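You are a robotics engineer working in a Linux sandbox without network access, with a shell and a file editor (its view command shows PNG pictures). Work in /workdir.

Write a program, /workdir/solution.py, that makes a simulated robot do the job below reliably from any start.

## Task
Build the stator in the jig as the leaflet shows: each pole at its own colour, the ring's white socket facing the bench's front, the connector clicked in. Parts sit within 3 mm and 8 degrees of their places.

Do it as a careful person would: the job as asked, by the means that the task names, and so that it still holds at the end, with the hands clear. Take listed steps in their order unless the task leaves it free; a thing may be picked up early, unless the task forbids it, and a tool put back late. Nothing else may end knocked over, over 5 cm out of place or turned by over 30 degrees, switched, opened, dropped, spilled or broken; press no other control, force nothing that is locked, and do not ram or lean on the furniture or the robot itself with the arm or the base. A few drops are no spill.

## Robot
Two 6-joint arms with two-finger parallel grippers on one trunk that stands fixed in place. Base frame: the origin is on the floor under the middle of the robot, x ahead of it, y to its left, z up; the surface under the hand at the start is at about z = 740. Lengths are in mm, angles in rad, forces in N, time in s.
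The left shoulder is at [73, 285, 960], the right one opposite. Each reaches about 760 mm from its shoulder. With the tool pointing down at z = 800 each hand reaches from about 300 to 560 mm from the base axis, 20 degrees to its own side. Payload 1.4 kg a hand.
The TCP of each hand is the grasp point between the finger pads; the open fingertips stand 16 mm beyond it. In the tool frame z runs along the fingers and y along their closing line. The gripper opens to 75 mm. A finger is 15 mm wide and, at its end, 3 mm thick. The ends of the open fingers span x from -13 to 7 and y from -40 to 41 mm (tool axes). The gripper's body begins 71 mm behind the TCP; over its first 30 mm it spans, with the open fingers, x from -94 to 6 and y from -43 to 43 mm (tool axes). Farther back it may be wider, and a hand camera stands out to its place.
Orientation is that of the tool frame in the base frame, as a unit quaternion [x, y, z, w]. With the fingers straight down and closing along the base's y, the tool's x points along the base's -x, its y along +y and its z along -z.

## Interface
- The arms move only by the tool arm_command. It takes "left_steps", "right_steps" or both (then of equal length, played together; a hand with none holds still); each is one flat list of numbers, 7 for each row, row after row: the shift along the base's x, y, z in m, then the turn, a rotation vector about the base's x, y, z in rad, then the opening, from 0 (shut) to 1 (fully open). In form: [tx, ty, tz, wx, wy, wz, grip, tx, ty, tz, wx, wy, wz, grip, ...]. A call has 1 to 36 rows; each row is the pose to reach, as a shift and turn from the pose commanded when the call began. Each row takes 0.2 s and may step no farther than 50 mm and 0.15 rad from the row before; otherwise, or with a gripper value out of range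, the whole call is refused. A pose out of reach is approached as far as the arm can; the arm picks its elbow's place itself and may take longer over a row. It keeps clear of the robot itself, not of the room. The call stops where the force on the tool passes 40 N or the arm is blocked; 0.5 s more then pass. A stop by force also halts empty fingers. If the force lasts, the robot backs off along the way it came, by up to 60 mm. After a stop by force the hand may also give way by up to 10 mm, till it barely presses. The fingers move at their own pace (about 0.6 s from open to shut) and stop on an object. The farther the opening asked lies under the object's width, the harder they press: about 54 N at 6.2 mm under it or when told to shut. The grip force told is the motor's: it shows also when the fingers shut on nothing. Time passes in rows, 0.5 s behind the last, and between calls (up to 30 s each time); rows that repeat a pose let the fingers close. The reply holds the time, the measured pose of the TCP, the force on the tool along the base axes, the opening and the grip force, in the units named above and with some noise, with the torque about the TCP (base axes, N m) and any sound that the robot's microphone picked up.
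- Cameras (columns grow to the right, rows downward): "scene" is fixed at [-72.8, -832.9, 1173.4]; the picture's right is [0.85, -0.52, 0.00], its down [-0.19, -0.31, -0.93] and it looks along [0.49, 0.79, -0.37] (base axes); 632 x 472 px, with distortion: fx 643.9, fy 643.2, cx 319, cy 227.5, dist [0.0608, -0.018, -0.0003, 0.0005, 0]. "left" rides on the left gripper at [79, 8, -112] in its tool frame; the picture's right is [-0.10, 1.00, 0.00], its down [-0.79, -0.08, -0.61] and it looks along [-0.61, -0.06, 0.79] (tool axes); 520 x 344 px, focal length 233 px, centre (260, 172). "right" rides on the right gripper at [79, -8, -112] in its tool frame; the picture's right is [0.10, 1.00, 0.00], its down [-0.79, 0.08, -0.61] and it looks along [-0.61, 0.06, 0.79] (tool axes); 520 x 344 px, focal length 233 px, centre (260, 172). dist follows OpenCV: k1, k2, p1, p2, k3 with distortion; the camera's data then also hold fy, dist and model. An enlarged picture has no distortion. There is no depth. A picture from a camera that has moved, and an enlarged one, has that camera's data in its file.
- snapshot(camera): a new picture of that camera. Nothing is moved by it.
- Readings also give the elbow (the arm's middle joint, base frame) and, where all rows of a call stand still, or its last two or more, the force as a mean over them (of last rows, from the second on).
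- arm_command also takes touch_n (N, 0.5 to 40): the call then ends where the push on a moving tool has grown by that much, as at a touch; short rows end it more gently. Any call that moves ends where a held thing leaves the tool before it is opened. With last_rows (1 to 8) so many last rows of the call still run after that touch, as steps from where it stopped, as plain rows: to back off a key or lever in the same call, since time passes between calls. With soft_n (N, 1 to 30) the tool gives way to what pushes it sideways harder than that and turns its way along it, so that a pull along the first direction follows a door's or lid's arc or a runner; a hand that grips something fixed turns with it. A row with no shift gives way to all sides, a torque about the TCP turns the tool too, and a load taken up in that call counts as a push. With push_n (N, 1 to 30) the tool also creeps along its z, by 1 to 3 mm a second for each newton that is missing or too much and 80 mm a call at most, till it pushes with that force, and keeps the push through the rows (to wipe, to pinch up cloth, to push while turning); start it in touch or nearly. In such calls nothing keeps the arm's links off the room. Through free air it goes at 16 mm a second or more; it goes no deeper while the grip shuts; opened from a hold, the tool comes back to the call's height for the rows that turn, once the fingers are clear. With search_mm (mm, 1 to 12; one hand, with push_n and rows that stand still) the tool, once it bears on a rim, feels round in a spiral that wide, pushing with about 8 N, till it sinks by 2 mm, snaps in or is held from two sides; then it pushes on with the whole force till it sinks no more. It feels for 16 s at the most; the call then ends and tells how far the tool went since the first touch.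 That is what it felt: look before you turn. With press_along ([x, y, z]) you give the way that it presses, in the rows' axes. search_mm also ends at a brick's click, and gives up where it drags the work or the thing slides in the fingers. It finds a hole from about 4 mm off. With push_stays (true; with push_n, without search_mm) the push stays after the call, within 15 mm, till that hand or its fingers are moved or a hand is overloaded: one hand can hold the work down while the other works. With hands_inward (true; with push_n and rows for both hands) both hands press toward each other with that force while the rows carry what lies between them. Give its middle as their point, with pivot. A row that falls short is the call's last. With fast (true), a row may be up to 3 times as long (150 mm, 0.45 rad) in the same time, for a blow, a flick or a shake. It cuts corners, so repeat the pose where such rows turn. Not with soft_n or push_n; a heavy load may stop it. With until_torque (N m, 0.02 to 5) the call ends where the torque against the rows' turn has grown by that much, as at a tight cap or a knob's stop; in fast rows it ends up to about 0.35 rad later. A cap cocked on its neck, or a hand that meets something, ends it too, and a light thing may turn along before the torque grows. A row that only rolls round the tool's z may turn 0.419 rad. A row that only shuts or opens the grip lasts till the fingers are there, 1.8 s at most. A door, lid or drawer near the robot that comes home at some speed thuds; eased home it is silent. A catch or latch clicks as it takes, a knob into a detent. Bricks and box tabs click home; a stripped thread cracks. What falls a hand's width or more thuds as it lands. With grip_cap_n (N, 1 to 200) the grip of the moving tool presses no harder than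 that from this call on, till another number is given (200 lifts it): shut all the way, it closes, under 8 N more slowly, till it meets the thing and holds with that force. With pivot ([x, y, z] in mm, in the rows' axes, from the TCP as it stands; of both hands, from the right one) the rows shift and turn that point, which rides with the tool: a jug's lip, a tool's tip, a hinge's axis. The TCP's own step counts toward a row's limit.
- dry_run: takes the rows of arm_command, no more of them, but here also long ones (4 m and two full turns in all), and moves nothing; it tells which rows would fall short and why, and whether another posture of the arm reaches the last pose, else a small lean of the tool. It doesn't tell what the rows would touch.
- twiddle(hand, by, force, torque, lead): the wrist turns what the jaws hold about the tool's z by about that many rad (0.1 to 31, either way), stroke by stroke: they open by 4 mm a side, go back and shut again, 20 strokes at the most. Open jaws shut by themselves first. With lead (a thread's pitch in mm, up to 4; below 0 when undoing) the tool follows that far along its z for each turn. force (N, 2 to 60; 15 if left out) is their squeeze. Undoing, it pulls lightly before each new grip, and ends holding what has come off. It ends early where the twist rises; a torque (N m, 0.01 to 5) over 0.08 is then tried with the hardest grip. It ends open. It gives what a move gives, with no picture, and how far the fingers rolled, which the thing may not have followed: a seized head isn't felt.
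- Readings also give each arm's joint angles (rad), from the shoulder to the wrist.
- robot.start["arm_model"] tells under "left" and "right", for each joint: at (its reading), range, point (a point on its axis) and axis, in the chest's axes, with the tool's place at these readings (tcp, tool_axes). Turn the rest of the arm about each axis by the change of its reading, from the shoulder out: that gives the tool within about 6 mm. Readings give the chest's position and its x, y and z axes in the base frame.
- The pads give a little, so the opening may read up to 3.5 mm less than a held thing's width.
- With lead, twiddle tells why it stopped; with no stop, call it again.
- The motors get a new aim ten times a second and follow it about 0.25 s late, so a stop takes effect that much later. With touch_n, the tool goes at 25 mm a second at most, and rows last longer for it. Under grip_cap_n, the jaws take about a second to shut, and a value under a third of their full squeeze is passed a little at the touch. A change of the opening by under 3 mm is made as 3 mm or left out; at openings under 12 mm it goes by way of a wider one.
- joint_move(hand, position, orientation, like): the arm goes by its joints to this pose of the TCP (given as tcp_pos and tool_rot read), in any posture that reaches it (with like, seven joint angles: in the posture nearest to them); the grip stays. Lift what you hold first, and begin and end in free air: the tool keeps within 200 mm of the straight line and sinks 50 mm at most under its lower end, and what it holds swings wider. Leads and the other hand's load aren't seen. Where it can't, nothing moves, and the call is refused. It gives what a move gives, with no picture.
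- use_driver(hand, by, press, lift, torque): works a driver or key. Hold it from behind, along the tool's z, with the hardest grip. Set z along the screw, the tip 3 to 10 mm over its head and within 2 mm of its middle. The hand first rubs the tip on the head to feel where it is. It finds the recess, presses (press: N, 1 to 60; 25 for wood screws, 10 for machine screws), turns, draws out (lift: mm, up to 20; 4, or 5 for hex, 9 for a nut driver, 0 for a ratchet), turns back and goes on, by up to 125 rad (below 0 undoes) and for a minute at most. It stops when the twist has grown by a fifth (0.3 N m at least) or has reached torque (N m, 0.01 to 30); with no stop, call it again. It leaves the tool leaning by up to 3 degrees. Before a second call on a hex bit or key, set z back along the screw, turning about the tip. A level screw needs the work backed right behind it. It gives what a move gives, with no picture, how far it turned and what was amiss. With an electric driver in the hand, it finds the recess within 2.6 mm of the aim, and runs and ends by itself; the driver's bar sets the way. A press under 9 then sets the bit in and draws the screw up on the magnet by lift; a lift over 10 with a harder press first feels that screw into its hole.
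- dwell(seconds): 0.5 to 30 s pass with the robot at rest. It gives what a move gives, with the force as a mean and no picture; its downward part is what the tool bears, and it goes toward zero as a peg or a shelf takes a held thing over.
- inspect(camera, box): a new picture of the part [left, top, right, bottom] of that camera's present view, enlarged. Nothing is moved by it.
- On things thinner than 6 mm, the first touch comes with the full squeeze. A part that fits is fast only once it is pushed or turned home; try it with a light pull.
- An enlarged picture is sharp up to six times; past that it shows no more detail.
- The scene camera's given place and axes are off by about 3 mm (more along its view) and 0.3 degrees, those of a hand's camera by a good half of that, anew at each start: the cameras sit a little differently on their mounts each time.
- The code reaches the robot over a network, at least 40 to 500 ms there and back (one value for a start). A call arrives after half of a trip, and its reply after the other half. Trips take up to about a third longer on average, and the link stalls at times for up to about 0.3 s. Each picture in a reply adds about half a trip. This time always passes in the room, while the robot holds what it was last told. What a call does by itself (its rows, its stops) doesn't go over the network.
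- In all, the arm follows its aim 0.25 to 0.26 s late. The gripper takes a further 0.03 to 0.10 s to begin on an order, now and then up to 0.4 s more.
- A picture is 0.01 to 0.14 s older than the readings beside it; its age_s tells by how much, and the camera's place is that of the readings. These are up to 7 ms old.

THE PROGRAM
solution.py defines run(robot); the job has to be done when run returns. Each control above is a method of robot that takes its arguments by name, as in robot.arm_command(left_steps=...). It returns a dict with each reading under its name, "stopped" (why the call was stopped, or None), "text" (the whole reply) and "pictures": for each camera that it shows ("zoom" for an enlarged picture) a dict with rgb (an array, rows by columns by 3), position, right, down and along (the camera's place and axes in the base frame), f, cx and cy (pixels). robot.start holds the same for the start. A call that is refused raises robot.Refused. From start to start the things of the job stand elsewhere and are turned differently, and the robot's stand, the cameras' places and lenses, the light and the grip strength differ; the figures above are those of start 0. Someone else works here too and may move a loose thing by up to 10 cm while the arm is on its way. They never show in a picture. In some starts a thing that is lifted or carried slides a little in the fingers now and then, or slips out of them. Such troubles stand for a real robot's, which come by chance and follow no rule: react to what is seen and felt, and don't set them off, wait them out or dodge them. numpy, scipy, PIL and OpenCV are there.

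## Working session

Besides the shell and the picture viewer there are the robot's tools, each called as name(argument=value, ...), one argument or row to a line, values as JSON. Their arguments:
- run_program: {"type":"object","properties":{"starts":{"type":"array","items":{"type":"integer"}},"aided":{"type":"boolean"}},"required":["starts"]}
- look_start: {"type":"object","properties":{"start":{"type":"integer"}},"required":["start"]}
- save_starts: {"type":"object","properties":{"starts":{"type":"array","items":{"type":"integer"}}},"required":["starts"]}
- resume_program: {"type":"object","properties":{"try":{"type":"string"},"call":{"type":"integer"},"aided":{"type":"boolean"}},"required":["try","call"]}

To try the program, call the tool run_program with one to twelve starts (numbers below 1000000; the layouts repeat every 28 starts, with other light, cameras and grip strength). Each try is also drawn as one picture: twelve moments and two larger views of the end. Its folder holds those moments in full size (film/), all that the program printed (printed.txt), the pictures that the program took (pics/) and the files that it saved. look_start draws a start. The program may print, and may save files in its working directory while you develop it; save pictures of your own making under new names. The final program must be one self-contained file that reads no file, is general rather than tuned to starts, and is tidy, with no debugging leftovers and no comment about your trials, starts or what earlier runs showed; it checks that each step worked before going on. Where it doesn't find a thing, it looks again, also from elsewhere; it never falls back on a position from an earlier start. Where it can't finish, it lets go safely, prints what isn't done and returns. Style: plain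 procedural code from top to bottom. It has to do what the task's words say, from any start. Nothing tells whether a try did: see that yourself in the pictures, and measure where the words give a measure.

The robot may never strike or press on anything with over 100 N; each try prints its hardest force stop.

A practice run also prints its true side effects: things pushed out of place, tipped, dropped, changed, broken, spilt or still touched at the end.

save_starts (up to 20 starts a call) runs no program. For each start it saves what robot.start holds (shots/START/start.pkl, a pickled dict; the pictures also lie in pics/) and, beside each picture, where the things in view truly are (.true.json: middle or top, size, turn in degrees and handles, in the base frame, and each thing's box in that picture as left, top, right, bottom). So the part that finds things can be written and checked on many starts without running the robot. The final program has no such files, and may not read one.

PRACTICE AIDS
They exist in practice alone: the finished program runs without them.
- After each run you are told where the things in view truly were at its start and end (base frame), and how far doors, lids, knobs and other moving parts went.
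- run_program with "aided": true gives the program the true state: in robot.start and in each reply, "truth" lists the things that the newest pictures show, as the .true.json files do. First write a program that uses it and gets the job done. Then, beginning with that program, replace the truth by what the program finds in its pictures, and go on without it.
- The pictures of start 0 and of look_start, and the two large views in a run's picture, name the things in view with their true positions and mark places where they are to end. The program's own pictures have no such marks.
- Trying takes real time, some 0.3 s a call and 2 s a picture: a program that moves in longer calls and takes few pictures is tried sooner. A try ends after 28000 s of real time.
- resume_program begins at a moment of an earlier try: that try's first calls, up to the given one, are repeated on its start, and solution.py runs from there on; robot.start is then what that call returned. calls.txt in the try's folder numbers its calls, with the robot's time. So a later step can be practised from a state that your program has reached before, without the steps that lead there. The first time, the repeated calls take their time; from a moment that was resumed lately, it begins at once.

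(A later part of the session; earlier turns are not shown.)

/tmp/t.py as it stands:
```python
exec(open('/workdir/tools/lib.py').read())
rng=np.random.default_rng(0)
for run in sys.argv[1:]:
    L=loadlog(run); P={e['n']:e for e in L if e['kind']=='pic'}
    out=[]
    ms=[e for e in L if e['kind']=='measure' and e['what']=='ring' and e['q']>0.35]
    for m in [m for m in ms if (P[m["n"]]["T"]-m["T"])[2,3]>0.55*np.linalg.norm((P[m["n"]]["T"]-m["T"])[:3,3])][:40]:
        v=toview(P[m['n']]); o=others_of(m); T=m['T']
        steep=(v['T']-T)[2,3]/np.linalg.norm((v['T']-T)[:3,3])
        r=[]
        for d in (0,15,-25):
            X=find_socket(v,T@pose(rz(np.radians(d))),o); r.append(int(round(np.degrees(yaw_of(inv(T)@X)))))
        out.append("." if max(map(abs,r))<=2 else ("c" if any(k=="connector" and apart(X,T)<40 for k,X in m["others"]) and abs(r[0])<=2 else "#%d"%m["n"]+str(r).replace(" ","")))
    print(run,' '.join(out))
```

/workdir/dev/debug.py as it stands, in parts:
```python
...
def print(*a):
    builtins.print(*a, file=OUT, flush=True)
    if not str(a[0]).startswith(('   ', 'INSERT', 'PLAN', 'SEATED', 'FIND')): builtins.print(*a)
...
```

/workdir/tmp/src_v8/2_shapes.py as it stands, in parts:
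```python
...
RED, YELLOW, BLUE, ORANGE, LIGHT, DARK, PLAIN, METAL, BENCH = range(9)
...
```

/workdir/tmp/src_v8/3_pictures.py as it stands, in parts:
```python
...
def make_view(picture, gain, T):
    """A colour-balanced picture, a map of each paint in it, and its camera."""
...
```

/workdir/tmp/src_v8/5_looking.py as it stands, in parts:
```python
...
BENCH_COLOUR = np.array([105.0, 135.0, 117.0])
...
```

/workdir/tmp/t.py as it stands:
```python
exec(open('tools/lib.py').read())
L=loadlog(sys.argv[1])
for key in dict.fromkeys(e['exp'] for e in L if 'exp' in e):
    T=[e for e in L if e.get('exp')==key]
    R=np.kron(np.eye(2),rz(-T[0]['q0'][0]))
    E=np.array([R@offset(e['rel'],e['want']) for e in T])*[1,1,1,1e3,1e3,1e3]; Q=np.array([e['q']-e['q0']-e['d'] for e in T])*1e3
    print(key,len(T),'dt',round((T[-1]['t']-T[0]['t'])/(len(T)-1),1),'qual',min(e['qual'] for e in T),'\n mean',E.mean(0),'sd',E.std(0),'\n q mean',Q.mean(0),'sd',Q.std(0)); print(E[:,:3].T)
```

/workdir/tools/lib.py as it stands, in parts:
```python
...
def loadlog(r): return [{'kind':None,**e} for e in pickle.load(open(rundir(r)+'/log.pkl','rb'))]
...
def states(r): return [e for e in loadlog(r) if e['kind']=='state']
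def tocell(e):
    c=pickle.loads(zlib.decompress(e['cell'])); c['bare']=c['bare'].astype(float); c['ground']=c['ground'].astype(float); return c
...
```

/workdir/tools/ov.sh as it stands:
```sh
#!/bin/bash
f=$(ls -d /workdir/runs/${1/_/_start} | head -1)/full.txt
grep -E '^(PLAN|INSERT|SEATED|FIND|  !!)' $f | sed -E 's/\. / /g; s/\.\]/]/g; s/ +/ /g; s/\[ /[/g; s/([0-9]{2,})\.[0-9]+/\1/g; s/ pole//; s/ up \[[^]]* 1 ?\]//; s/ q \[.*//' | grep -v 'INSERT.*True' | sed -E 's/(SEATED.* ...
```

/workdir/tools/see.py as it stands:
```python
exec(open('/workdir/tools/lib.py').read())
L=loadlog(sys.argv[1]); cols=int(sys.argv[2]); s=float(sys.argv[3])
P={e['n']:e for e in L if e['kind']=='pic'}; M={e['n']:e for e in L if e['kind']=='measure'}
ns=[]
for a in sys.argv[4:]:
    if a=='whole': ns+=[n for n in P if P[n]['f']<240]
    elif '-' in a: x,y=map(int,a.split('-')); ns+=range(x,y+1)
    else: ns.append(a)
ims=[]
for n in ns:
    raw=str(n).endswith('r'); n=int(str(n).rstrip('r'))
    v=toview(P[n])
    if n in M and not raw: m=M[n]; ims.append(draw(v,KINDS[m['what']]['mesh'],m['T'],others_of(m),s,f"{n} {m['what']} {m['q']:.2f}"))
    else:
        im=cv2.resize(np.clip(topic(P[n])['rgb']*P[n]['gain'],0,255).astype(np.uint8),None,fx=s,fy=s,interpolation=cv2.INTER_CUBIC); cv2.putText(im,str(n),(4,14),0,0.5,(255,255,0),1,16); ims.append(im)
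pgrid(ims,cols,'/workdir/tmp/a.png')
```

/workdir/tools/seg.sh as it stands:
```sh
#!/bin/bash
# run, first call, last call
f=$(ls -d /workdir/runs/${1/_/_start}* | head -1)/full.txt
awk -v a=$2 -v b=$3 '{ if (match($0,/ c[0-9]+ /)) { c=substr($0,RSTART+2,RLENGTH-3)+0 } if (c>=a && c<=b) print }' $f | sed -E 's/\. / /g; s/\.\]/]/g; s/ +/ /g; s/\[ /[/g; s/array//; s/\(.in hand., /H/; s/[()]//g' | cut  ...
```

```bash
cd /workdir; tools/ov.sh 030_15 130 | head -70; echo; tools/ov.sh 030_14 130 | head -70
```

```text
FIND c66 survey
FIND c102 surveyed [('jig', 430, -99, 758), ('red', 324, 75, 753), ('red', 372, -56, 754), ('red', 567, 43, 751), ('yel', 466, 28,
PLAN c102 red [372 -56 753] right seat [410 -99 754 ] effort 0.5 z [0.05 0.07 -1 ] [0 0.09 -1 ]
PLAN c112 red [374 -61 755] right seat [410 -99 754 ] effort 3.38 z [0.15 0.21 -0.97] [0 0.26 -0.97]
FIND c122 survey
FIND c185 surveyed [('jig', 430, -99, 758), ('red', 572, 35, 758), ('yel', 537, 39, 758), ('red', 372, -56, 754), ('yel', 466, 28,
PLAN c185 red [371 -55 753 ] right seat [410 -99 754 ] effort 5.61 z [-0.05 -0.07 -1 ] [-0 -0.09 -1 ]
FIND c195 again red [373 -60 754]
FIND c200 found [355 -47 747] [-1 0.06 -0 ]
PLAN c200 red [324 78 753] left seat [440 -81 754 ] effort 7.34 z [0.26 0.33 -0.91] [0.37 -0.21 -0.91]
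SEATED c239 red True -0.69
PLAN c239 red [571 34 757] left bench* [300 14 740] effort 7.46 z [0.55 -0.15 -0.82] [0.2 -0.54 -0.82]
PLAN c257 red [299 13 749] right seat [410 -99 754 ] effort 0.48 z [0.09 -0 -1 ] [0 0.09 -1 ]
 !! call 269 ['stopped in row 10 (right hand): the held thing left the tool; the commanded pose is now the measured one']
INSERT c269 False
SEATED c276 red True -0.72
FIND c276 again red [302 -6.39 792 ]
FIND c280 found [315 -2.94 745] [0.34 0.94 0 ]
PLAN c280 red [355 -47 747] up [-1 0.06 -0 ] left bench [324 63 746] effort 12 z [0.16 -0.08 -0.98] [0.06 -0.16 -0.98]
SEATED c323 red True -0.73
FIND c323 survey
FIND c375 surveyed [('jig', 430, -99, 758), ('red', 441, -82, 766), ('yel', 538, 47, 749), ('yel', 466, 28, 753), ('blu', 435, 76,
PLAN c375 red [315 -3.68 744] up [0.34 0.94 0 ] left bench* [302 -0.8 746] effort 17 z [0 -0 -1] [-0 0 -1]
PLAN c394 red [300 11 745] up [0.34 0.94 -0.01] left bench [300 12 740] effort 15 z [0.02 -0.77 -0.63] [-0.11 -0.63 -0.77]
PLAN c417 red [301 9.19 749] right seat [440 -116 754 ] effort 2.11 z [0 0.17 -0.98] [0.15 0.09 -0.98]
SEATED c454 red True 2.45
PLAN c454 red [355 -48 745] up [-0.99 -0.16 0 ] right bench [330 -46 746] effort 11 z [0 -0 -1] [0 -0 -1]
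PLAN c470 red [327 -32 747] up [-0.99 -0.16 -0 ] left bench [300 14 740] effort 10 z [0.13 -0.75 -0.64] [-0.22 -0.6 -0.77]
PLAN c488 red [301 12 750 ] right seat [410 -99 754 ] effort 0.65 z [0 0 -1] [0 0 -1]
SEATED c524 red True -0.59
PLAN c524 yellow [247 97 749] right seat [414 -112 754 ] effort 2.41 z [0 0 -1] [0 0 -1]
SEATED c552 yellow True 0.34
PLAN c552 yellow [465 27 753] left bench [328 -34 740] effort 5.39 z [0.18 -0.19 -0.97] [0.26 -0 -0.97]
PLAN c570 yellow [326 -33 753] right seat [449 -106 754 ] effort 1.22 z [0.34 0 -0.94] [0.12 0.32 -0.94]
SEATED c626 yellow True -0.52
PLAN c626 yellow [537 46 749] left bench* [428 2 740] effort 7.6 z [0.4 -0.12 -0.91] [0.27 -0.32 -0.91]
 !! call 644 ['stopped in row 14 (left hand): the held thing left the tool; the commanded pose is now the measured one']
SEATED c652 red True -0.5
SEATED c653 red True -0.23
SEATED c654 red True -0.18
SEATED c655 yellow True -0.3
SEATED c656 yellow True -0.66
FIND c656 again yellow [430 1.14 799]
FIND c660 found [427 19 745] [-0.99 -0.16 -0 ]
PLAN c660 yellow [427 19 745] up [-0.99 -0.16 -0 ] left bench* [366 91 746] effort 17 z [-0.02 -0.09 -1 ] [-0.07 -0.06 -1 ]
PLAN c676 yellow [358 103 742] up [-0.99 -0.16 0.01] left bench [312 70 740] effort 14 z [0.49 -0.59 -0.64] [-0.49 -0.41 -0.77]
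PLAN c701 yellow [313 70 744] right seat [426 -79 754 ] effort 2.54 z [-0.25 0.43 -0.87] [0.49 0.09 -0.87]
SEATED c736 yellow True 2.61
PLAN c736 blue [375 27 753] right seat [414 -86 754 ] effort 2.29 z [-0.26 0.33 -0.91] [0.27 0.32 -0.91]
SEATED c767 blue True 1.47
PLAN c767 blue [434 75 753] left bench* [368 92 740] effort 5.81 z [0 0 -1] [0 0 -1]
 !! call 780 ['stopped in row 7 (left hand): the held thing left the tool; the commanded pose is now the measured one']
SEATED c788 red False released at [-0.16 -0.45 -0.15 0.04 -0.26 0.32] now [0 0 0 0 0 0]
SEATED c789 red True 0.79
SEATED c790 red True 0.19
SEATED c791 yellow True 0.21
SEATED c792 yellow True 0.45
SEATED c793 yellow True -0.7
SEATED c794 blue True 0.26
SEATED c799 red False released at [0 0 0 0 0 0] now [0 0 0 0 0 0]
FIND c799 again blue [431 80 800] red pole [440 -81 767 ]
FIND c817 found [415 63 746] [-0.99 0.16 -0 ] [446 -81 754] [-0.24 0.16 0.96]
PLAN c817 red [446 -81 754] up [-0.24 0.16 0.96] left seat [440 -81 754 ] effort inf z [-0.11 -0.76 -0.64] [0.66 -0.38 -0.64]
SEATED c821 red True 1.02
SEATED c822 red True 0.31
SEATED c823 yellow True 0.32
SEATED c824 yellow True 0.59
SEATED c825 yellow True 1
SEATED c826 blue False released at [0.31 0.17 0.45 -0.13 -0.36 0.97] now [0.2 0.73 2.76 -0.21 0.02 0.25]
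SEATED c831 blue False released at [0.2 0.73 2.76 -0.21 0.02 0.25] now [1.47 0.58 2.4 -0.15 0.31 0.59]

FIND c66 survey
FIND c106 surveyed [('jig', 435, -107, 758), ('red', 444, 22, 752), ('red', 486, -14, 751), ('yel', 361, 101, 752), ('yel', 529, 4
PLAN c106 red [305 -23 753] right seat [414 -106 754 ] effort 0.43 z [0.03 0.08 -1 ] [0 0.09 -1 ]
SEATED c143 red True -0.37
PLAN c143 red [443 22 751] right seat [444 -124 754 ] effort 2.25 z [0.42 -0 -0.91] [0.37 0.21 -0.91]
SEATED c186 red True -0.24
PLAN c186 red [485 -13 751 ] right seat [444 -89 754 ] effort 2.32 z [0.38 0.18 -0.91] [0.37 -0.21 -0.91]
SEATED c217 red True 0.19
PLAN c217 yellow [385 -23 753] right seat [431 -86 754 ] effort 2.35 z [0.1 0.49 -0.87] [0.49 0.09 -0.87]
SEATED c254 yellow True 1.82
PLAN c254 yellow [361 100 752] left seat [419 -119 754 ] effort 2.56 z [0.09 -0.41 -0.91] [0.27 -0.32 -0.91]
SEATED c296 yellow True -0.54
PLAN c296 yellow [528 45 751 ] left bench [334 54 740] effort 6.67 z [-0.01 -0.26 -0.97] [0.13 0.22 -0.97]
PLAN c320 yellow [334 53 754] right seat [453 -113 754 ] effort 1.33 z [0.17 0.29 -0.94] [0.12 0.32 -0.94]
SEATED c368 yellow True -0.63
PLAN c368 blue [351 -15 752] right seat [419 -93 754 ] effort 1.7 z [-0.02 0.42 -0.91] [0.27 0.32 -0.91]
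 !! call 381 ['stopped in row 12 (right hand): the held thing left the tool; the commanded pose is now the measured one']
INSERT c381 False
SEATED c389 red True -0.39
SEATED c390 red True -0.41
SEATED c391 red True -0.44
SEATED c392 yellow True -0.39
SEATED c393 yellow True -0.21
SEATED c394 yellow True -0.4
FIND c394 again blue [384 -57 813]
FIND c398 found [388 -39 747 ] [1 -0 -0]
PLAN c398 blue [490 83 751] left seat [431 -126 754 ] effort 5.36 z [0.38 0.32 -0.87] [0.49 -0.09 -0.87]
SEATED c448 blue True 1.51
PLAN c448 blue [491 30 753] right seat [419 -93 754 ] effort 5.09 z [0.02 0.64 -0.77] [0.41 0.49 -0.77]
SEATED c502 blue True 2.28
PLAN c502 blue [388 -39 747 ] up [1 -0 -0] left bench* [328 -15 747] effort 13 z [-0.03 -0.17 -0.98] [0.17 0 -0.98]
PLAN c529 blue [327 -1.35 745] up [1 -0 0.01] left bench [266 28 740] effort 11 z [-0 -0.77 -0.64] [-0.56 -0.32 -0.77]
 !! call 540 ['stopped in row 9 (left hand): the held thing left the tool; the commanded pose is now the measured one']
SEATED c548 red True -0.81
SEATED c549 red True -0.55
SEATED c550 red True -0.78
SEATED c551 yellow True -0.56
SEATED c552 yellow True -0.68
SEATED c553 yellow True -0.91
SEATED c554 blue True 0.21
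SEATED c555 blue True -0.22
FIND c555 again blue [327 -1.15 812]
FIND c559 found [306 14 749] [-0.94 0.34 0 ]
PLAN c559 blue [306 14 749] up [-0.94 0.34 0 ] left bench* [294 25 746] effort 21 z [-0 0 -1] [0 -0 -1]
PLAN c576 blue [289 38 745] up [-0.99 0.17 0.01] left bench [330 0 740] effort 17 z [0.26 -0.72 -0.64] [-0.41 -0.49 -0.77]
 !! call 596 ['stopped in row 5 (left hand): the held thing left the tool; the commanded pose is now the measured one']
SEATED c605 red True 0.27
SEATED c606 red True -0.31
SEATED c607 red True 0.92
SEATED c608 yellow True 0.14
SEATED c609 yellow True -0.18
SEATED c610 yellow True 0.28
SEATED c611 blue True -0.02
SEATED c612 blue True -0.2
FIND c612 again blue [332 -0.52 747]
FIND c616 found [323 -17 746] [-0.99 0.16 -0 ]
FIND c616 survey
FIND c657 surveyed [('jig', 435, -107, 758), ('red', 445, -125, 767), ('red', 445, -88, 767), ('yel', 418, -120, 767), ('yel', 454
PLAN c657 blue [323 -17 745] up [-0.99 0.16 0 ] right bench [328 -16 740] effort 20 z [0.21 0.74 -0.64] [0.49 -0.41 -0.77]
PLAN c686 blue [328 -19 747] right seat [453 -99 754 ] effort 2.14 z [0.21 0.37 -0.91] [-0.14 0.4 -0.91]
SEATED c720 blue True 1.54
SEATED c724 red True 0.17
SEATED c725 red False released at [0.84 0 -0.35 0.04 -0.19 0.66] now [-1.01 0.83 3.91 -0.06 0 0.31]
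SEATED c726 red True -0.32
SEATED c727 yellow True 0.31
SEATED c728 yellow True 0.11
SEATED c729 yellow True 0.34
SEATED c730 blue True 0.07
SEATED c731 blue True 0.08
SEATED c732 blue True 0.12
```

```bash
cd /workdir && tools/seg.sh 030_15 0 122 170 | head -110
```

```text
 move c5 t=7.0 left rows 10 to [219.75 434.71 1003.18] err [0 -2 -1 -1 -0 2] [0.21 0.33 0.61] gap 75.1
 move c6 t=11.1 right rows 13 to [222.14 -438.13 1004.07] err [2 -2 -5 -14 9 -2] [2.61 -3.75 1.51] gap 75.1
 move c7 t=13.2 left rows 3 to [219.75 434.71 1003.18] err [0 -2 -1 -1 -0 2] [0.21 0.33 0.61] gap 75.1
 move c11 t=17.8 left rows 4 to [239.37 409.29 1003.2 ] err [-2 3 -5 -1 2 3] [1.54 0.26 0.63] gap 75.1
 move c15 t=22.3 left rows 4 to [254.2 381.52 1002.8 ] err [0 5 -5 -3 4 2] [2.08 0.29 0.23] gap 75.1
 move c19 t=26.9 left rows 4 to [261.95 351.79 1004.44] err [3 -6 -3 2 4 5] [-0.15 0.18 1.87] gap 75.1
 move c23 t=32.0 left rows 8 to [207.85 453.64 1001.77] err [2 1 6 2 -5 -3] [-2.18 -0.3 -1.55] gap 75.1
 move c27 t=36.6 right rows 3 to [219.86 -435.24 1003.66] err [-0 -2 -3 -1 2 -2] [0.32 -0.87 1.09] gap 75.1
 move c31 t=41.1 right rows 4 to [238.79 -410.41 1002.82] err [-2 5 -5 -1 0 -5] [0.96 -1.38 0.25] gap 75.1
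 move c35 t=45.7 right rows 4 to [253.43 -381.23 1004.03] err [-1 -4 -3 -3 -4 2] [1.31 -0 1.46] gap 75.1
 move c39 t=50.1 right rows 4 to [264.05 -352.2 1002.8 ] err [0 5 -5 -3 -2 -9] [1.94 -0.6 0.23] gap 75.1
 move c43 t=55.4 left rows 8 to [218.97 433.68 1001.92] err [0 1 2 2 2 3] [-0.56 -0.69 -0.65] gap 75.1
 move c44 t=59.9 right rows 15 to [430.15 -76.57 935.02] err [0 5 2 16 -1 1] [-3.79 -1.87 -1.91] gap 75.1
 #31 identify jig [436 -100 760] True [0.85 0.34 0.61 0.63 0.63 0.61 0.6 0.62 0.57 0.61 0.61 0.63 0.63 0.62 0.62 0.61]
 #32 identify red pole [324 76 764] True [0.93]
 #33 identify red pole [372 -56 764] True [0.95]
 #34 identify red pole [566 36 764] True [0.94]
 #35 identify yellow pole [466 28 764] True [1]
 #36 identify yellow pole [474 -228 764] False [0.3 0.17 0.14 0.23 0.2 0.23]
 #37 identify blue pole [502 108 764] True [0.97]
 #38 identify blue pole [434 76 764] True [1]
 #39 identify blue pole [376 28 764] True [0.95]
 #40 identify can [464 -310 773] False [0.27 0.24]
 #41 identify can [552 -184 773] True [0.87]
 askew 0.82 [482.56 -234.66 744.48] [0.96 -0.27 -0.01]
 #42 identify connector [492 -236 752] True [0.28 0.22 0.42 0.29 0.82]
 move c60 t=96.8 right rows 19 to [208.84 -454.6 997.17] err [2 -1 -8 -0 0 -0] [1.6 -0.78 2.26] gap 75.1
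 move c61 t=102.9 left rows 23 to [400.37 -54.73 932.95] err [-1 4 -6 -3 3 -4] [0.28 -2.41 -0.35] gap 75.1
 #45 identify jig [446 -80 760] True [0.88]
 #46 identify yellow pole [508 40 764] True [1]
 #47 identify ring [338 -268 752] True [0.95]
FIND c66 survey
 move c67 t=113.0 left rows 12 to [526.2 138.91 922.57] err [1 19 -7 10 -1 2] [-1.28 1.22 -7.69] gap 75.1
 #50 identify shell [492 -74 763] False [0.06]
 move c71 t=118.2 left rows 5 to [456.4 133.42 937.12] err [-4 0 2 2 -3 -2] [-1.37 -0.62 -0.64] gap 75.1
 #52 identify jig [434 -94 760] True [0.8]
 move c74 t=123.4 left rows 5 to [387.82 128.66 938.57] err [-1 1 6 -3 -3 -2] [-0.65 0.42 -1.83] gap 75.1
 #54 identify jig [428 -94 760] True [0.86]
 #55 identify shell [324 -172 763] True [0.86]
 move c78 t=130.3 left rows 8 to [288.52 126.85 940.29] err [-2 1 -2 -2 3 -3] [0.18 -1.52 -0.11] gap 75.1
 #57 identify yellow pole [246 98 764] True [0.76]
 move c81 t=134.9 left rows 7 to [219.5 197.86 940.82] err [1 1 -3 -1 1 1] [1.1 -0.45 0.42] gap 75.1
 move c83 t=140.4 left rows 16 to [216.27 435.52 999.48] err [2 -2 1 6 -0 2] [-1.72 -0.66 0.14] gap 75.1
 move c84 t=145.5 right rows 18 to [539.3 -242.31 922.94] err [1 -2 6 -6 -10 2] [0.08 2.6 -0.55] gap 75.1
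 #61 identify jig [680 -52 760] False [0.12]
 move c88 t=151.6 right rows 6 to [468.3 -243.77 929.04] err [-1 -4 7 -5 -2 -2] [-0.25 -0.23 -0.16] gap 75.1
 #64 identify jig [432 -100 760] True [0.87]
 move c92 t=157.6 right rows 5 to [398.85 -240.78 931.57] err [1 1 -7 5 -0 -1] [0.49 0.51 1.32] gap 75.1
 #67 identify jig [428 -100 760] True [0.86]
 move c96 t=164.2 right rows 8 to [298.98 -240.25 930.63] err [2 -0 -2 -1 0 2] [0.57 0.72 0.38] gap 75.1
 move c99 t=168.9 right rows 7 to [231.42 -344.13 931.28] err [-0 -3 -5 -9 3 1] [3.51 -1.1 1.03] gap 75.1
 #72 identify jig [424 -102 760] True [0.83]
FIND c102 surveyed ['jig', 430, -99, 758, 'red', 324, 75, 753, 'red', 372, -56, 754, 'red', 567, 43, 751, 'yel', 466, 28, 752, 'blu', 503, 109, 752, 'blu', 435, 76, 752, 
PLAN c102 red pole [372.02 -56.44 753.68] up [0 0 1] right seat [410.19 -99.13 754 ] effort 0.5 z [0.05 0.07 -1 ] [0 0.09 -1 ] q [0.56 0.82 1.43 0.92 -0.1 -1 ] 0.4
 move c103 t=177.5 right rows 16 to [369.64 -57.66 806.12] err [2 2 -2 3 -3 4] [-1.09 0.93 -0.34] gap 28.3
 #73 red pole q=0.88 [1.19 -4.68 2.06 0.71 -0.48 0.08] 
 move c105 t=181.1 right rows 5 to [372.48 -63.64 789.75] err [-0 4 -5 2 2 1] [0.74 0.03 -0.41] gap 28.3
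 #74 red pole q=0.90 [0.32 -1.15 -0.99 -0.1 0.12 -0.15] 
 move c107 t=184.1 right rows 4 to [372.02 -65.05 776.33] err [0 -2 3 -2 2 1] [-0.11 -0.29 0.15] gap 28.3
 #75 red pole q=0.89 [0.33 -0.49 -0.07 -0.11 0.11 -0.05] 
 move c111 t=191.8 right rows 6 to [371.7 -65.92 803.01] err [-2 3 -2 4 -2 -0] [-0.35 -0.9 -0.7 ] gap 21.1
 #76 red pole q=0.89 [0.51 1.14 1.18 0.42 -0.29 0.35] 
PLAN c112 red pole [374.25 -61.83 755.85] up [0 -0.01 1 ] right seat [410.19 -99.13 754 ] effort 3.38 z [0.15 0.21 -0.97] [0 0.26 -0.97] q [0.5 0.74 1.56 0.78 -0.25 -1.05
 move c113 t=218.1 right rows 5 to [372.67 -64.93 806.3 ] err [0 4 -3 2 2 3] [0.34 -0.04 -0.71] gap 28.1
 #77 red pole q=0.88 [-1.31 -0.95 -1.03 0.03 -0.2 0.01] 
 move c115 t=221.7 right rows 5 to [370.77 -65.6 790.05] err [2 2 -4 4 2 2] [-0.04 0.59 0.29] gap 28.1
 #78 red pole q=0.93 [-0.1 -0.57 -0.83 -0.28 0.29 0.09] 
 move c117 t=224.7 right rows 4 to [370.75 -65.72 776.35] err [2 -2 2 -4 1 2] [-0.14 0.87 0.39] gap 28.1
 #79 red pole q=0.91 [0.23 0.11 -0.21 -0.1 -0 0.02] 
 move c121 t=232.1 right rows 6 to [367.88 -66.19 799.82] err [0 2 3 -1 -1 -2] [-0.98 -0.62 -1.54] gap 21.4
 #80 red pole q=0.90 [-0.79 0.88 0.38 0.16 -0.06 0.94] 
FIND c122 survey
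```

```bash
cd /workdir && python - <<'E'
exec(open('tools/lib.py').read())
L=loadlog('030_15')
for e in L:
    if e['kind']=='play' and (103<=e['call']<=122 or 186<=e['call']<=196 or 200<=e['call']<=212): print(e['call'],e['t'],e['gap'],e['f'],len(e['aims']))
E
sed -n 107,113p runs/030_start15/calls.txt | cut -c1-220; python tools/see.py 030_15 3 0.8 73 74 75 76 79 80
```

```text
103 177.5 28.3 [-0.5, 0.5, -0.2] 18
105 181.1 28.3 [0.7, -0.2, -0.3] 7
107 184.1 28.3 [-0.1, -0.2, 0.7] 6
109 187.4 0.0 [-0.5, 0.5, 0.1] 7
110 189.0 21.1 [0.2, 0.3, -0.6] 3
111 191.8 21.1 [1.3, -0.1, -0.2] 8
113 218.1 28.1 [2.0, 1.6, 0.6] 7
115 221.7 28.1 [0.4, 0.3, 0.7] 7
117 224.7 28.1 [-0.4, 0.6, 0.2] 6
119 227.9 0.4 [0.1, 0.3, -0.1] 7
120 229.5 21.4 [0.3, 0.3, 0.1] 3
121 232.1 21.4 [-0.6, -0.3, -0.6] 8
186 366.0 29.5 [-2.4, -1.0, 0.1] 18
188 369.5 29.5 [-0.3, 0.0, 0.6] 7
190 372.6 29.5 [0.3, 0.8, 0.0] 6
192 375.8 0.0 [0.5, 0.1, 0.6] 7
193 377.4 21.1 [0.0, -0.7, -0.8] 3
194 380.1 21.1 [0.3, 0.0, 0.1] 8
196 384.4 74.9 [1.9, 1.7, 1.6] 12
201 418.5 74.9 [0.8, -1.0, 0.2] 21
202 424.1 28.3 [0.9, -0.8, 0.0] 23
204 427.6 28.3 [0.9, -1.0, -0.6] 7
206 430.7 28.3 [0.3, -0.3, 0.7] 6
208 433.8 13.3 [1.8, 0.3, -0.4] 7
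209 436.0 13.3 [1.3, -1.0, -0.2] 6
211 443.2 13.3 [1.5, -1.1, 0.1] 26
107 184.1 s arm_command
108 184.6 s inspect
109 187.4 s arm_command
110 189.0 s arm_command
111 191.8 s arm_command
112 192.2 s inspect
113 218.1 s arm_command
```

View /workdir/tmp/a.png

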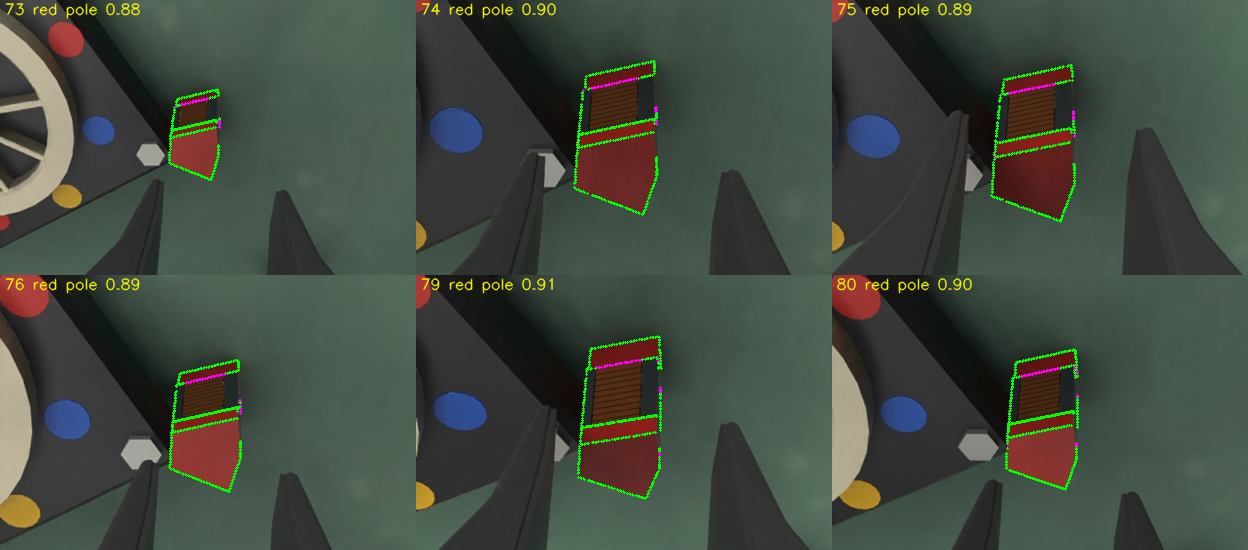

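```bash
cd /workdir && python - <<'E'
exec(open('tools/lib.py').read())
np.set_printoptions(precision=4)
for r in ['030_15','030_14','030_20','028_8','028_4','028_62']:
    c=tocell(states(r)[0])
    for a in c['arms']:
        print(r,a['hand'],a['mount'][:3,3].round(1),'bias',a['bias'].round(3))
        if r[:3]=='030':
            for s in (1,-1): print('   ',s,np.array(a['fingertips'][s])[:,:2].T.round(4).tolist())
E
python tools/see.py 030_15 4 0.6 17-28
```

```text
030_15 left [  76.6    9.6 -110.1] bias [ -0.031  -0.008   0.013  -0.05    0.02   -0.051 -16.178   5.7    -1.269]
    1 [[-0.488, -0.4882, -0.4881, -0.4881, -0.4881], [0.194, 0.1938, 0.1938, 0.1938, 0.1938]]
    -1 [[-0.4893, -0.4889, -0.4891, -0.4893, -0.4889], [-0.3272, -0.3275, -0.3274, -0.3273, -0.3272]]
030_15 right [  86.    -5.4 -120.2] bias [  0.01   -0.01    0.021  -0.079   0.024   0.008 -21.265 -11.687  -1.837]
    1 [[-0.5074, -0.5072, -0.4766, -0.5066], [0.2994, 0.2999, 0.2395, 0.2452]]
    -1 [[-0.5057, -0.506, -0.506, -0.506, -0.506], [-0.2044, -0.2044, -0.2044, -0.204, -0.204]]
030_14 left [  80.5    8.3 -111.6] bias [ -0.037  -0.003   0.003  -0.033  -0.011  -0.053 -10.374  -3.246  -0.514]
    1 [[-0.5044, -0.5042, -0.5045, -0.5046, -0.5046], [0.1987, 0.1988, 0.1986, 0.199, 0.1984]]
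    -1 [[-0.5035, -0.5038, -0.5037, -0.5038, -0.5038], [-0.3111, -0.3108, -0.3109, -0.311, -0.311]]
030_14 right [  78.9   -8.  -115.2] bias [  0.     -0.026   0.022  -0.075  -0.011  -0.046 -22.346 -14.791  -1.763]
    1 [[-0.486, -0.4861, -0.4861, -0.4917], [0.3041, 0.304, 0.304, 0.2488]]
    -1 [[-0.4858, -0.4858, -0.4859, -0.4859, -0.4859], [-0.1979, -0.1976, -0.1978, -0.1978, -0.1981]]
030_20 left [  80.8    9.8 -110.3] bias [-0.018  0.005  0.     0.013 -0.064  0.029  1.976 -3.36   0.245]
    1 [[-0.5087, -0.5087, -0.5087, -0.5087, -0.5087], [0.1894, 0.1894, 0.1894, 0.1894, 0.1894]]
    -1 [[-0.5108, -0.5108, -0.5111, -0.5111, -0.5108], [-0.3235, -0.3235, -0.3235, -0.3235, -0.3235]]
030_20 right [  79.4   -6.7 -112.1] bias [-0.001  0.004  0.002  0.007  0.     0.042  0.12   2.094  0.011]
    1 [[-0.4973, -0.4978, -0.4976, -0.4976, -0.4976], [0.3005, 0.3002, 0.3004, 0.3004, 0.3004]]
    -1 [[-0.4968, -0.4968, -0.4969, -0.4969, -0.4971], [-0.2096, -0.2101, -0.2097, -0.2095, -0.2095]]
028_8 left [  79.2    6.5 -113.5] bias [-0.001  0.001  0.004  0.003  0.001  0.071  1.368  5.313 -0.235]
028_8 right [  78.5   -7.3 -111. ] bias [ 0.012  0.007 -0.004  0.019  0.01   0.051  3.433  7.496  0.429]
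028_4 left [  80.2    6.6 -111.3] bias [ 0.028  0.001  0.008 -0.004  0.021  0.006  3.63   3.898 -0.154]
028_4 right [  77.    -7.2 -110.5] bias [-0.02   0.018 -0.012  0.043 -0.034  0.037 13.59   6.548  1.011]
028_62 left [  81.1    8.9 -114. ] bias [-0.018  0.001  0.007  0.019  0.003  0.052 -4.782  1.272 -0.291]
028_62 right [  83.    -7.6 -112.7] bias [  0.028  -0.021   0.021  -0.058   0.048   0.036 -23.775  -7.581  -1.698]
```

View /workdir/tmp/a.png

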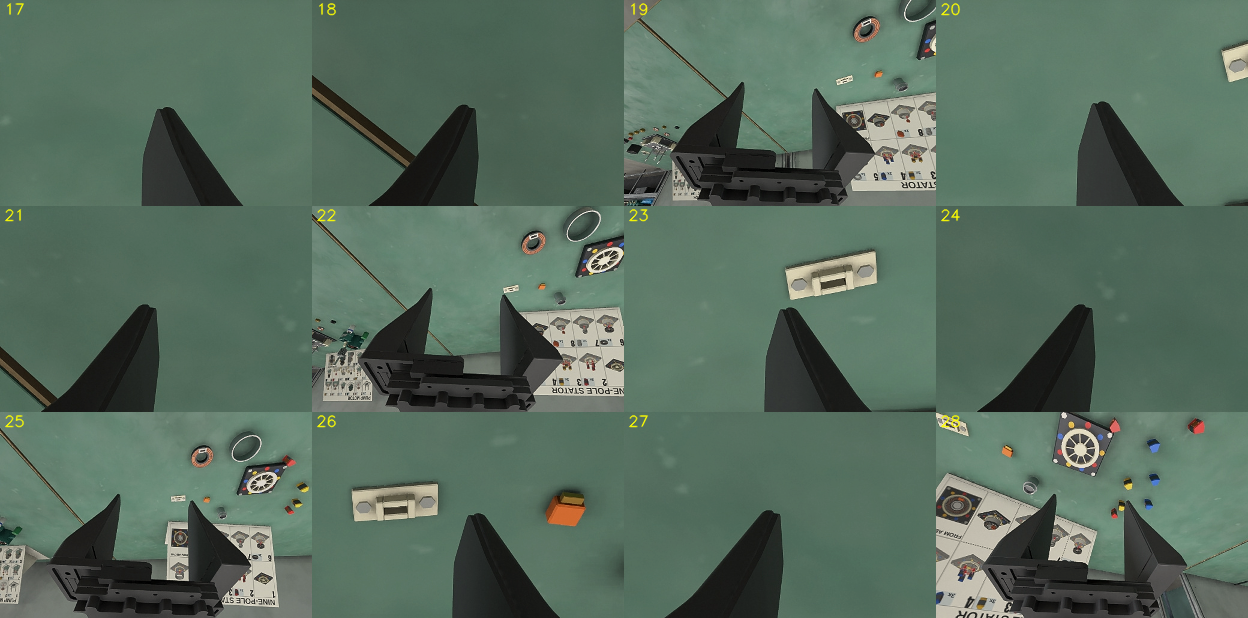

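```bash
cd /workdir && cat > tools/tiptest.py <<'E'
exec(open('/workdir/tools/lib.py').read())
import json
def corner_in(view, side):
    u, v = 260, 172
    window = np.s_[v - 75:v + 75, u - 75:u + 75]
    green = view['rgb'][window][..., 1]
    patches = cv2.connectedComponents(np.uint8(green < (np.median(green[:10]) + 35) / 2))[1]
    y, x = np.nonzero(patches == 1 + np.argmax(np.bincount(patches[-1], minlength=2)[1:]))
    if not 200 < len(x) < 11000: return None
    lead = -y - 0.9 * side * x
    best = lead >= lead.max() - 1
    x, y = u - 75 + x[best].mean(), v - 75 + y[best].mean()
    a = np.radians(range(-10, 191, 10))
    round_it = view['maps'][BENCH, np.int32(y - 25 * np.sin(a)), np.int32(x + 10 * side + 40 * np.cos(a))]
    if round_it.min() < 0.5: return None
    ray = np.r_[([x, y] - view['centre']) / view['f']]
    return ray
tot=bad=acc=0
for d in sorted(glob.glob('/workdir/runs/02[6-9]*')+glob.glob('/workdir/runs/030*')):
    fs=sorted(glob.glob(d+'/pics/*.png'),key=lambda f:int(f.split('/')[-1].split('_')[0]))[:110]
    R={}; gain=np.ones(3); hand=None
    for f in fs:
        j=json.load(open(f[:-4]+'.json')); name=f.split('_')[-1][:-4]
        if name in('left','right'):
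            hand=name; px=cv2.imread(f)[:172,:,::-1].reshape(-1,3).astype(float); g=px[(px[:,1]>1.1*px[:,0])&(px[:,1]>.95*px[:,2])&(px[:,1]>50)]
            if len(g)>len(px)/3: gain=BENCH_COLOUR/np.median(g,0)
            k=0
        elif name=='zoom' and hand:
            k+=1
            F=j.get('f',j.get('focal_px')); c=(np.array([260,172])-[j['cx'],j['cy']])/F
            if k<=2 and F>1300 and abs(c[1]+0.125)<0.06 and 0.15<abs(c[0])<0.36:
                side=1 if c[0]>0 else -1
                v=make_view(dict(rgb=cv2.imread(f)[...,::-1],f=F,cx=j['cx'],cy=j['cy']),gain,np.eye(4))
                R.setdefault((hand,side),[]).append(corner_in(v,side))
    s=''
    for key,l in R.items():
        g=np.array([x for x in l if x is not None]); tot+=len(l); acc+=len(g)
        e=np.abs(g-np.median(g,0)).max(1) if len(g) else np.zeros(1); bad+=(e>0.001).sum()
        s+=f' {len(g)}/{len(l)} {e.max()*1e3:.1f} |'
    print(d[-12:],s)
print(tot,acc,bad)
E
cat runs/030_start15/pics/009_zoom.json | head -c 600; echo; python tools/tiptest.py
```

```text
/026_start28  1/1 0.0 | 1/1 0.0 | 1/2 0.0 | 1/1 0.0 |
/026_start29  1/1 0.0 | 1/1 0.0 | 1/1 0.0 | 1/1 0.0 |
/026_start31  1/1 0.0 | 1/1 0.0 | 1/1 0.0 | 1/1 0.0 |
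/026_start35  1/1 0.0 | 1/1 0.0 | 1/1 0.0 | 2/3 0.5 |
/026_start40  1/2 0.0 | 1/1 0.0 | 1/1 0.0 | 1/1 0.0 |
s/026_start5  1/1 0.0 | 1/1 0.0 | 1/1 0.0 | 1/1 0.0 |
s/026_start8  1/5 0.0 | 1/1 0.0 | 1/1 0.0 | 1/1 0.0 |
s/026_start9  1/1 0.0 | 1/1 0.0 | 2/2 55.3 | 1/1 0.0 |
/027_start30  2/2 0.0 | 1/1 0.0 | 1/1 0.0 | 1/1 0.0 |
/027_start32  1/1 0.0 | 1/1 0.0 | 1/1 0.0 | 1/1 0.0 |
/027_start33  1/1 0.0 | 1/1 0.0 | 1/1 0.0 | 1/1 0.0 |
/027_start34  1/1 0.0 | 1/1 0.0 | 1/1 0.0 | 2/2 0.1 |
/027_start36  1/5 0.0 | 1/1 0.0 | 1/1 0.0 | 1/1 0.0 |
/027_start37  1/1 0.0 | 1/1 0.0 | 1/1 0.0 | 1/1 0.0 |
/027_start39  2/2 0.6 | 1/1 0.0 | 1/1 0.0 | 1/1 0.0 |
/027_start41  2/2 0.4 | 1/1 0.0 | 1/1 0.0 | 2/2 0.0 |
/027_start57  1/1 0.0 | 1/1 0.0 | 1/1 0.0 | 1/1 0.0 |
/027_start59  1/1 0.0 | 1/1 0.0 | 1/1 0.0 | 1/1 0.0 |
/027_start66  1/1 0.0 | 1/1 0.0 | 0/1 0.0 | 1/1 0.0 |
/027_start84  1/1 0.0 | 1/1 0.0 | 1/2 0.0 | 1/1 0.0 |
/028_start34  4/7 0.1 | 4/7 0.2 | 5/7 0.4 | 6/6 0.4 |
s/028_start4  4/7 0.2 | 4/7 0.3 | 5/7 0.4 | 5/5 0.5 |
/028_start62  4/7 0.2 | 4/7 0.2 | 6/7 11.8 | 6/6 0.4 |
/028_start63  6/7 0.9 | 5/9 0.1 | 4/8 0.2 | 6/8 0.2 |
/028_start66  6/6 0.3 | 5/7 0.4 | 2/7 0.2 | 5/7 0.0 |
/028_start68  6/7 0.3 | 5/7 0.3 | 5/6 0.3 | 5/6 0.2 |
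/028_start69  6/8 0.6 | 6/8 0.3 | 4/7 0.3 | 5/7 0.5 |
s/028_start8  4/10 0.3 | 5/7 0.1 | 4/7 0.3 | 5/6 0.3 |
/029_start14  5/6 0.5 | 3/11 0.5 | 3/7 79.5 | 1/4 0.0 |
/029_start15  3/3 0.1 | 5/8 0.3 | 3/7 54.0 | 5/7 0.2 |
/029_start16  5/7 0.2 | 5/8 0.4 | 6/7 0.4 | 5/5 0.4 |
/029_start17  5/7 0.3 | 5/7 0.3 | 5/8 0.3 | 6/6 0.3 |
/029_start18  3/7 0.5 | 5/7 70.8 | 5/6 0.2 | 6/6 54.1 |
/029_start19  4/7 0.3 | 5/7 55.4 | 3/8 0.2 | 5/7 0.0 |
/029_start20  2/6 0.3 | 6/6 0.0 | 2/2 0.1 | 1/2 0.0 |
/029_start21  6/7 0.3 | 5/7 54.1 | 3/7 1.4 | 4/6 0.2 |
/029_start22  7/7 1.1 | 5/7 0.2 | 5/7 0.2 | 5/8 0.5 |
/029_start23  3/9 0.5 | 5/8 0.4 | 4/8 0.4 | 5/7 0.2 |
/030_start14  6/8 0.4 | 5/5 0.3 | 4/10 53.8 | 5/10 0.3 |
/030_start15  6/7 0.5 | 5/5 0.2 | 5/10 52.8 | 5/5 0.5 |
/030_start20  6/10 0.0 | 5/9 0.4 | 6/7 0.4 | 6/6 0.5 |
683 480 13cat: runs/030_start15/pics/009_zoom.json: No such file or directory
```

```bash
cd /workdir && tools/ov.sh 030_14 130 | sed -n '71,200p' | grep -v 'True'
```

```text
SEATED c737 red False released at [-1.01 0.83 3.91 -0.06 0 0.31] now [0.07 3.62 4.38 -0.17 -0.25 -0.03]
FIND c737 again red [441 -87 771]
FIND c772 found [447 -90 767] [0.01 -0.32 0.95]
PLAN c772 red [447 -90 767] up [0.01 -0.32 0.95] right bench [324 -58 740] effort 6.68 z [0.13 -0.08 -0.99] [0 0.17 -0.98]
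PLAN c791 red [325 -58 753] left seat [444 -89 754 ] effort 3.22 z [0.01 -0.57 -0.82] [0.5 -0.29 -0.82]
PLAN c851 shell [375 -268 748] right seat [434 -106 761 ] effort 0.5 z [0 0 -1] [0 0 -1]
PLAN c892 ring [268 -223 745] right seat [434 -106 780 ] effort 0.56 z [0.09 0.15 -0.98] [0.12 0.12 -0.98]
PLAN c925 can [498 -166 759] right seat [434 -106 766 ] effort 1.12 z [0.25 0.08 -0.97] [0.25 0.07 -0.97]
PLAN c974 connector [484 -340 753 ] right seat [412 -106 793] effort 0.7 z [0.17 0 -0.98] [0.17 -0 -0.99]
 !! call 1024 ['heard: snap']
```

```bash
cd /workdir && sed -e 's/R.setdefault((hand,side),\[\]).append(corner_in(v,side))/r=corner_in(v,side); R.setdefault((hand,side),[]).append(r); (r is not None) and V.setdefault((d,hand,side),[]).append((f,r*F+v["centre"]))/' -e 's/^tot=bad=acc=0/tot=bad=acc=0; V={}; IM=[]/' -e 's/^        s+=f.*/        IM+=[V[(d,*key)][i] for i in np.flatnonzero(e>0.003)]/' -e 's/^    print(d.*//' tools/tiptest.py > tmp/t.py; cat >> tmp/t.py <<'E'
ims=[]
for f,p in IM[:12]:
    im=cv2.imread(f)[...,::-1].copy(); cv2.circle(im,tuple(np.int32(p)),4,(255,0,0),-1); cv2.rectangle(im,(185,97),(335,247),(255,255,0)); cv2.putText(im,f[-30:],(4,20),0,0.7,(255,255,0),1,16); ims.append(cv2.resize(im,(312,206)))
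pgrid(ims,4,'/workdir/tmp/a.png')
E
python tmp/t.py
```

```text
683 480 13
```

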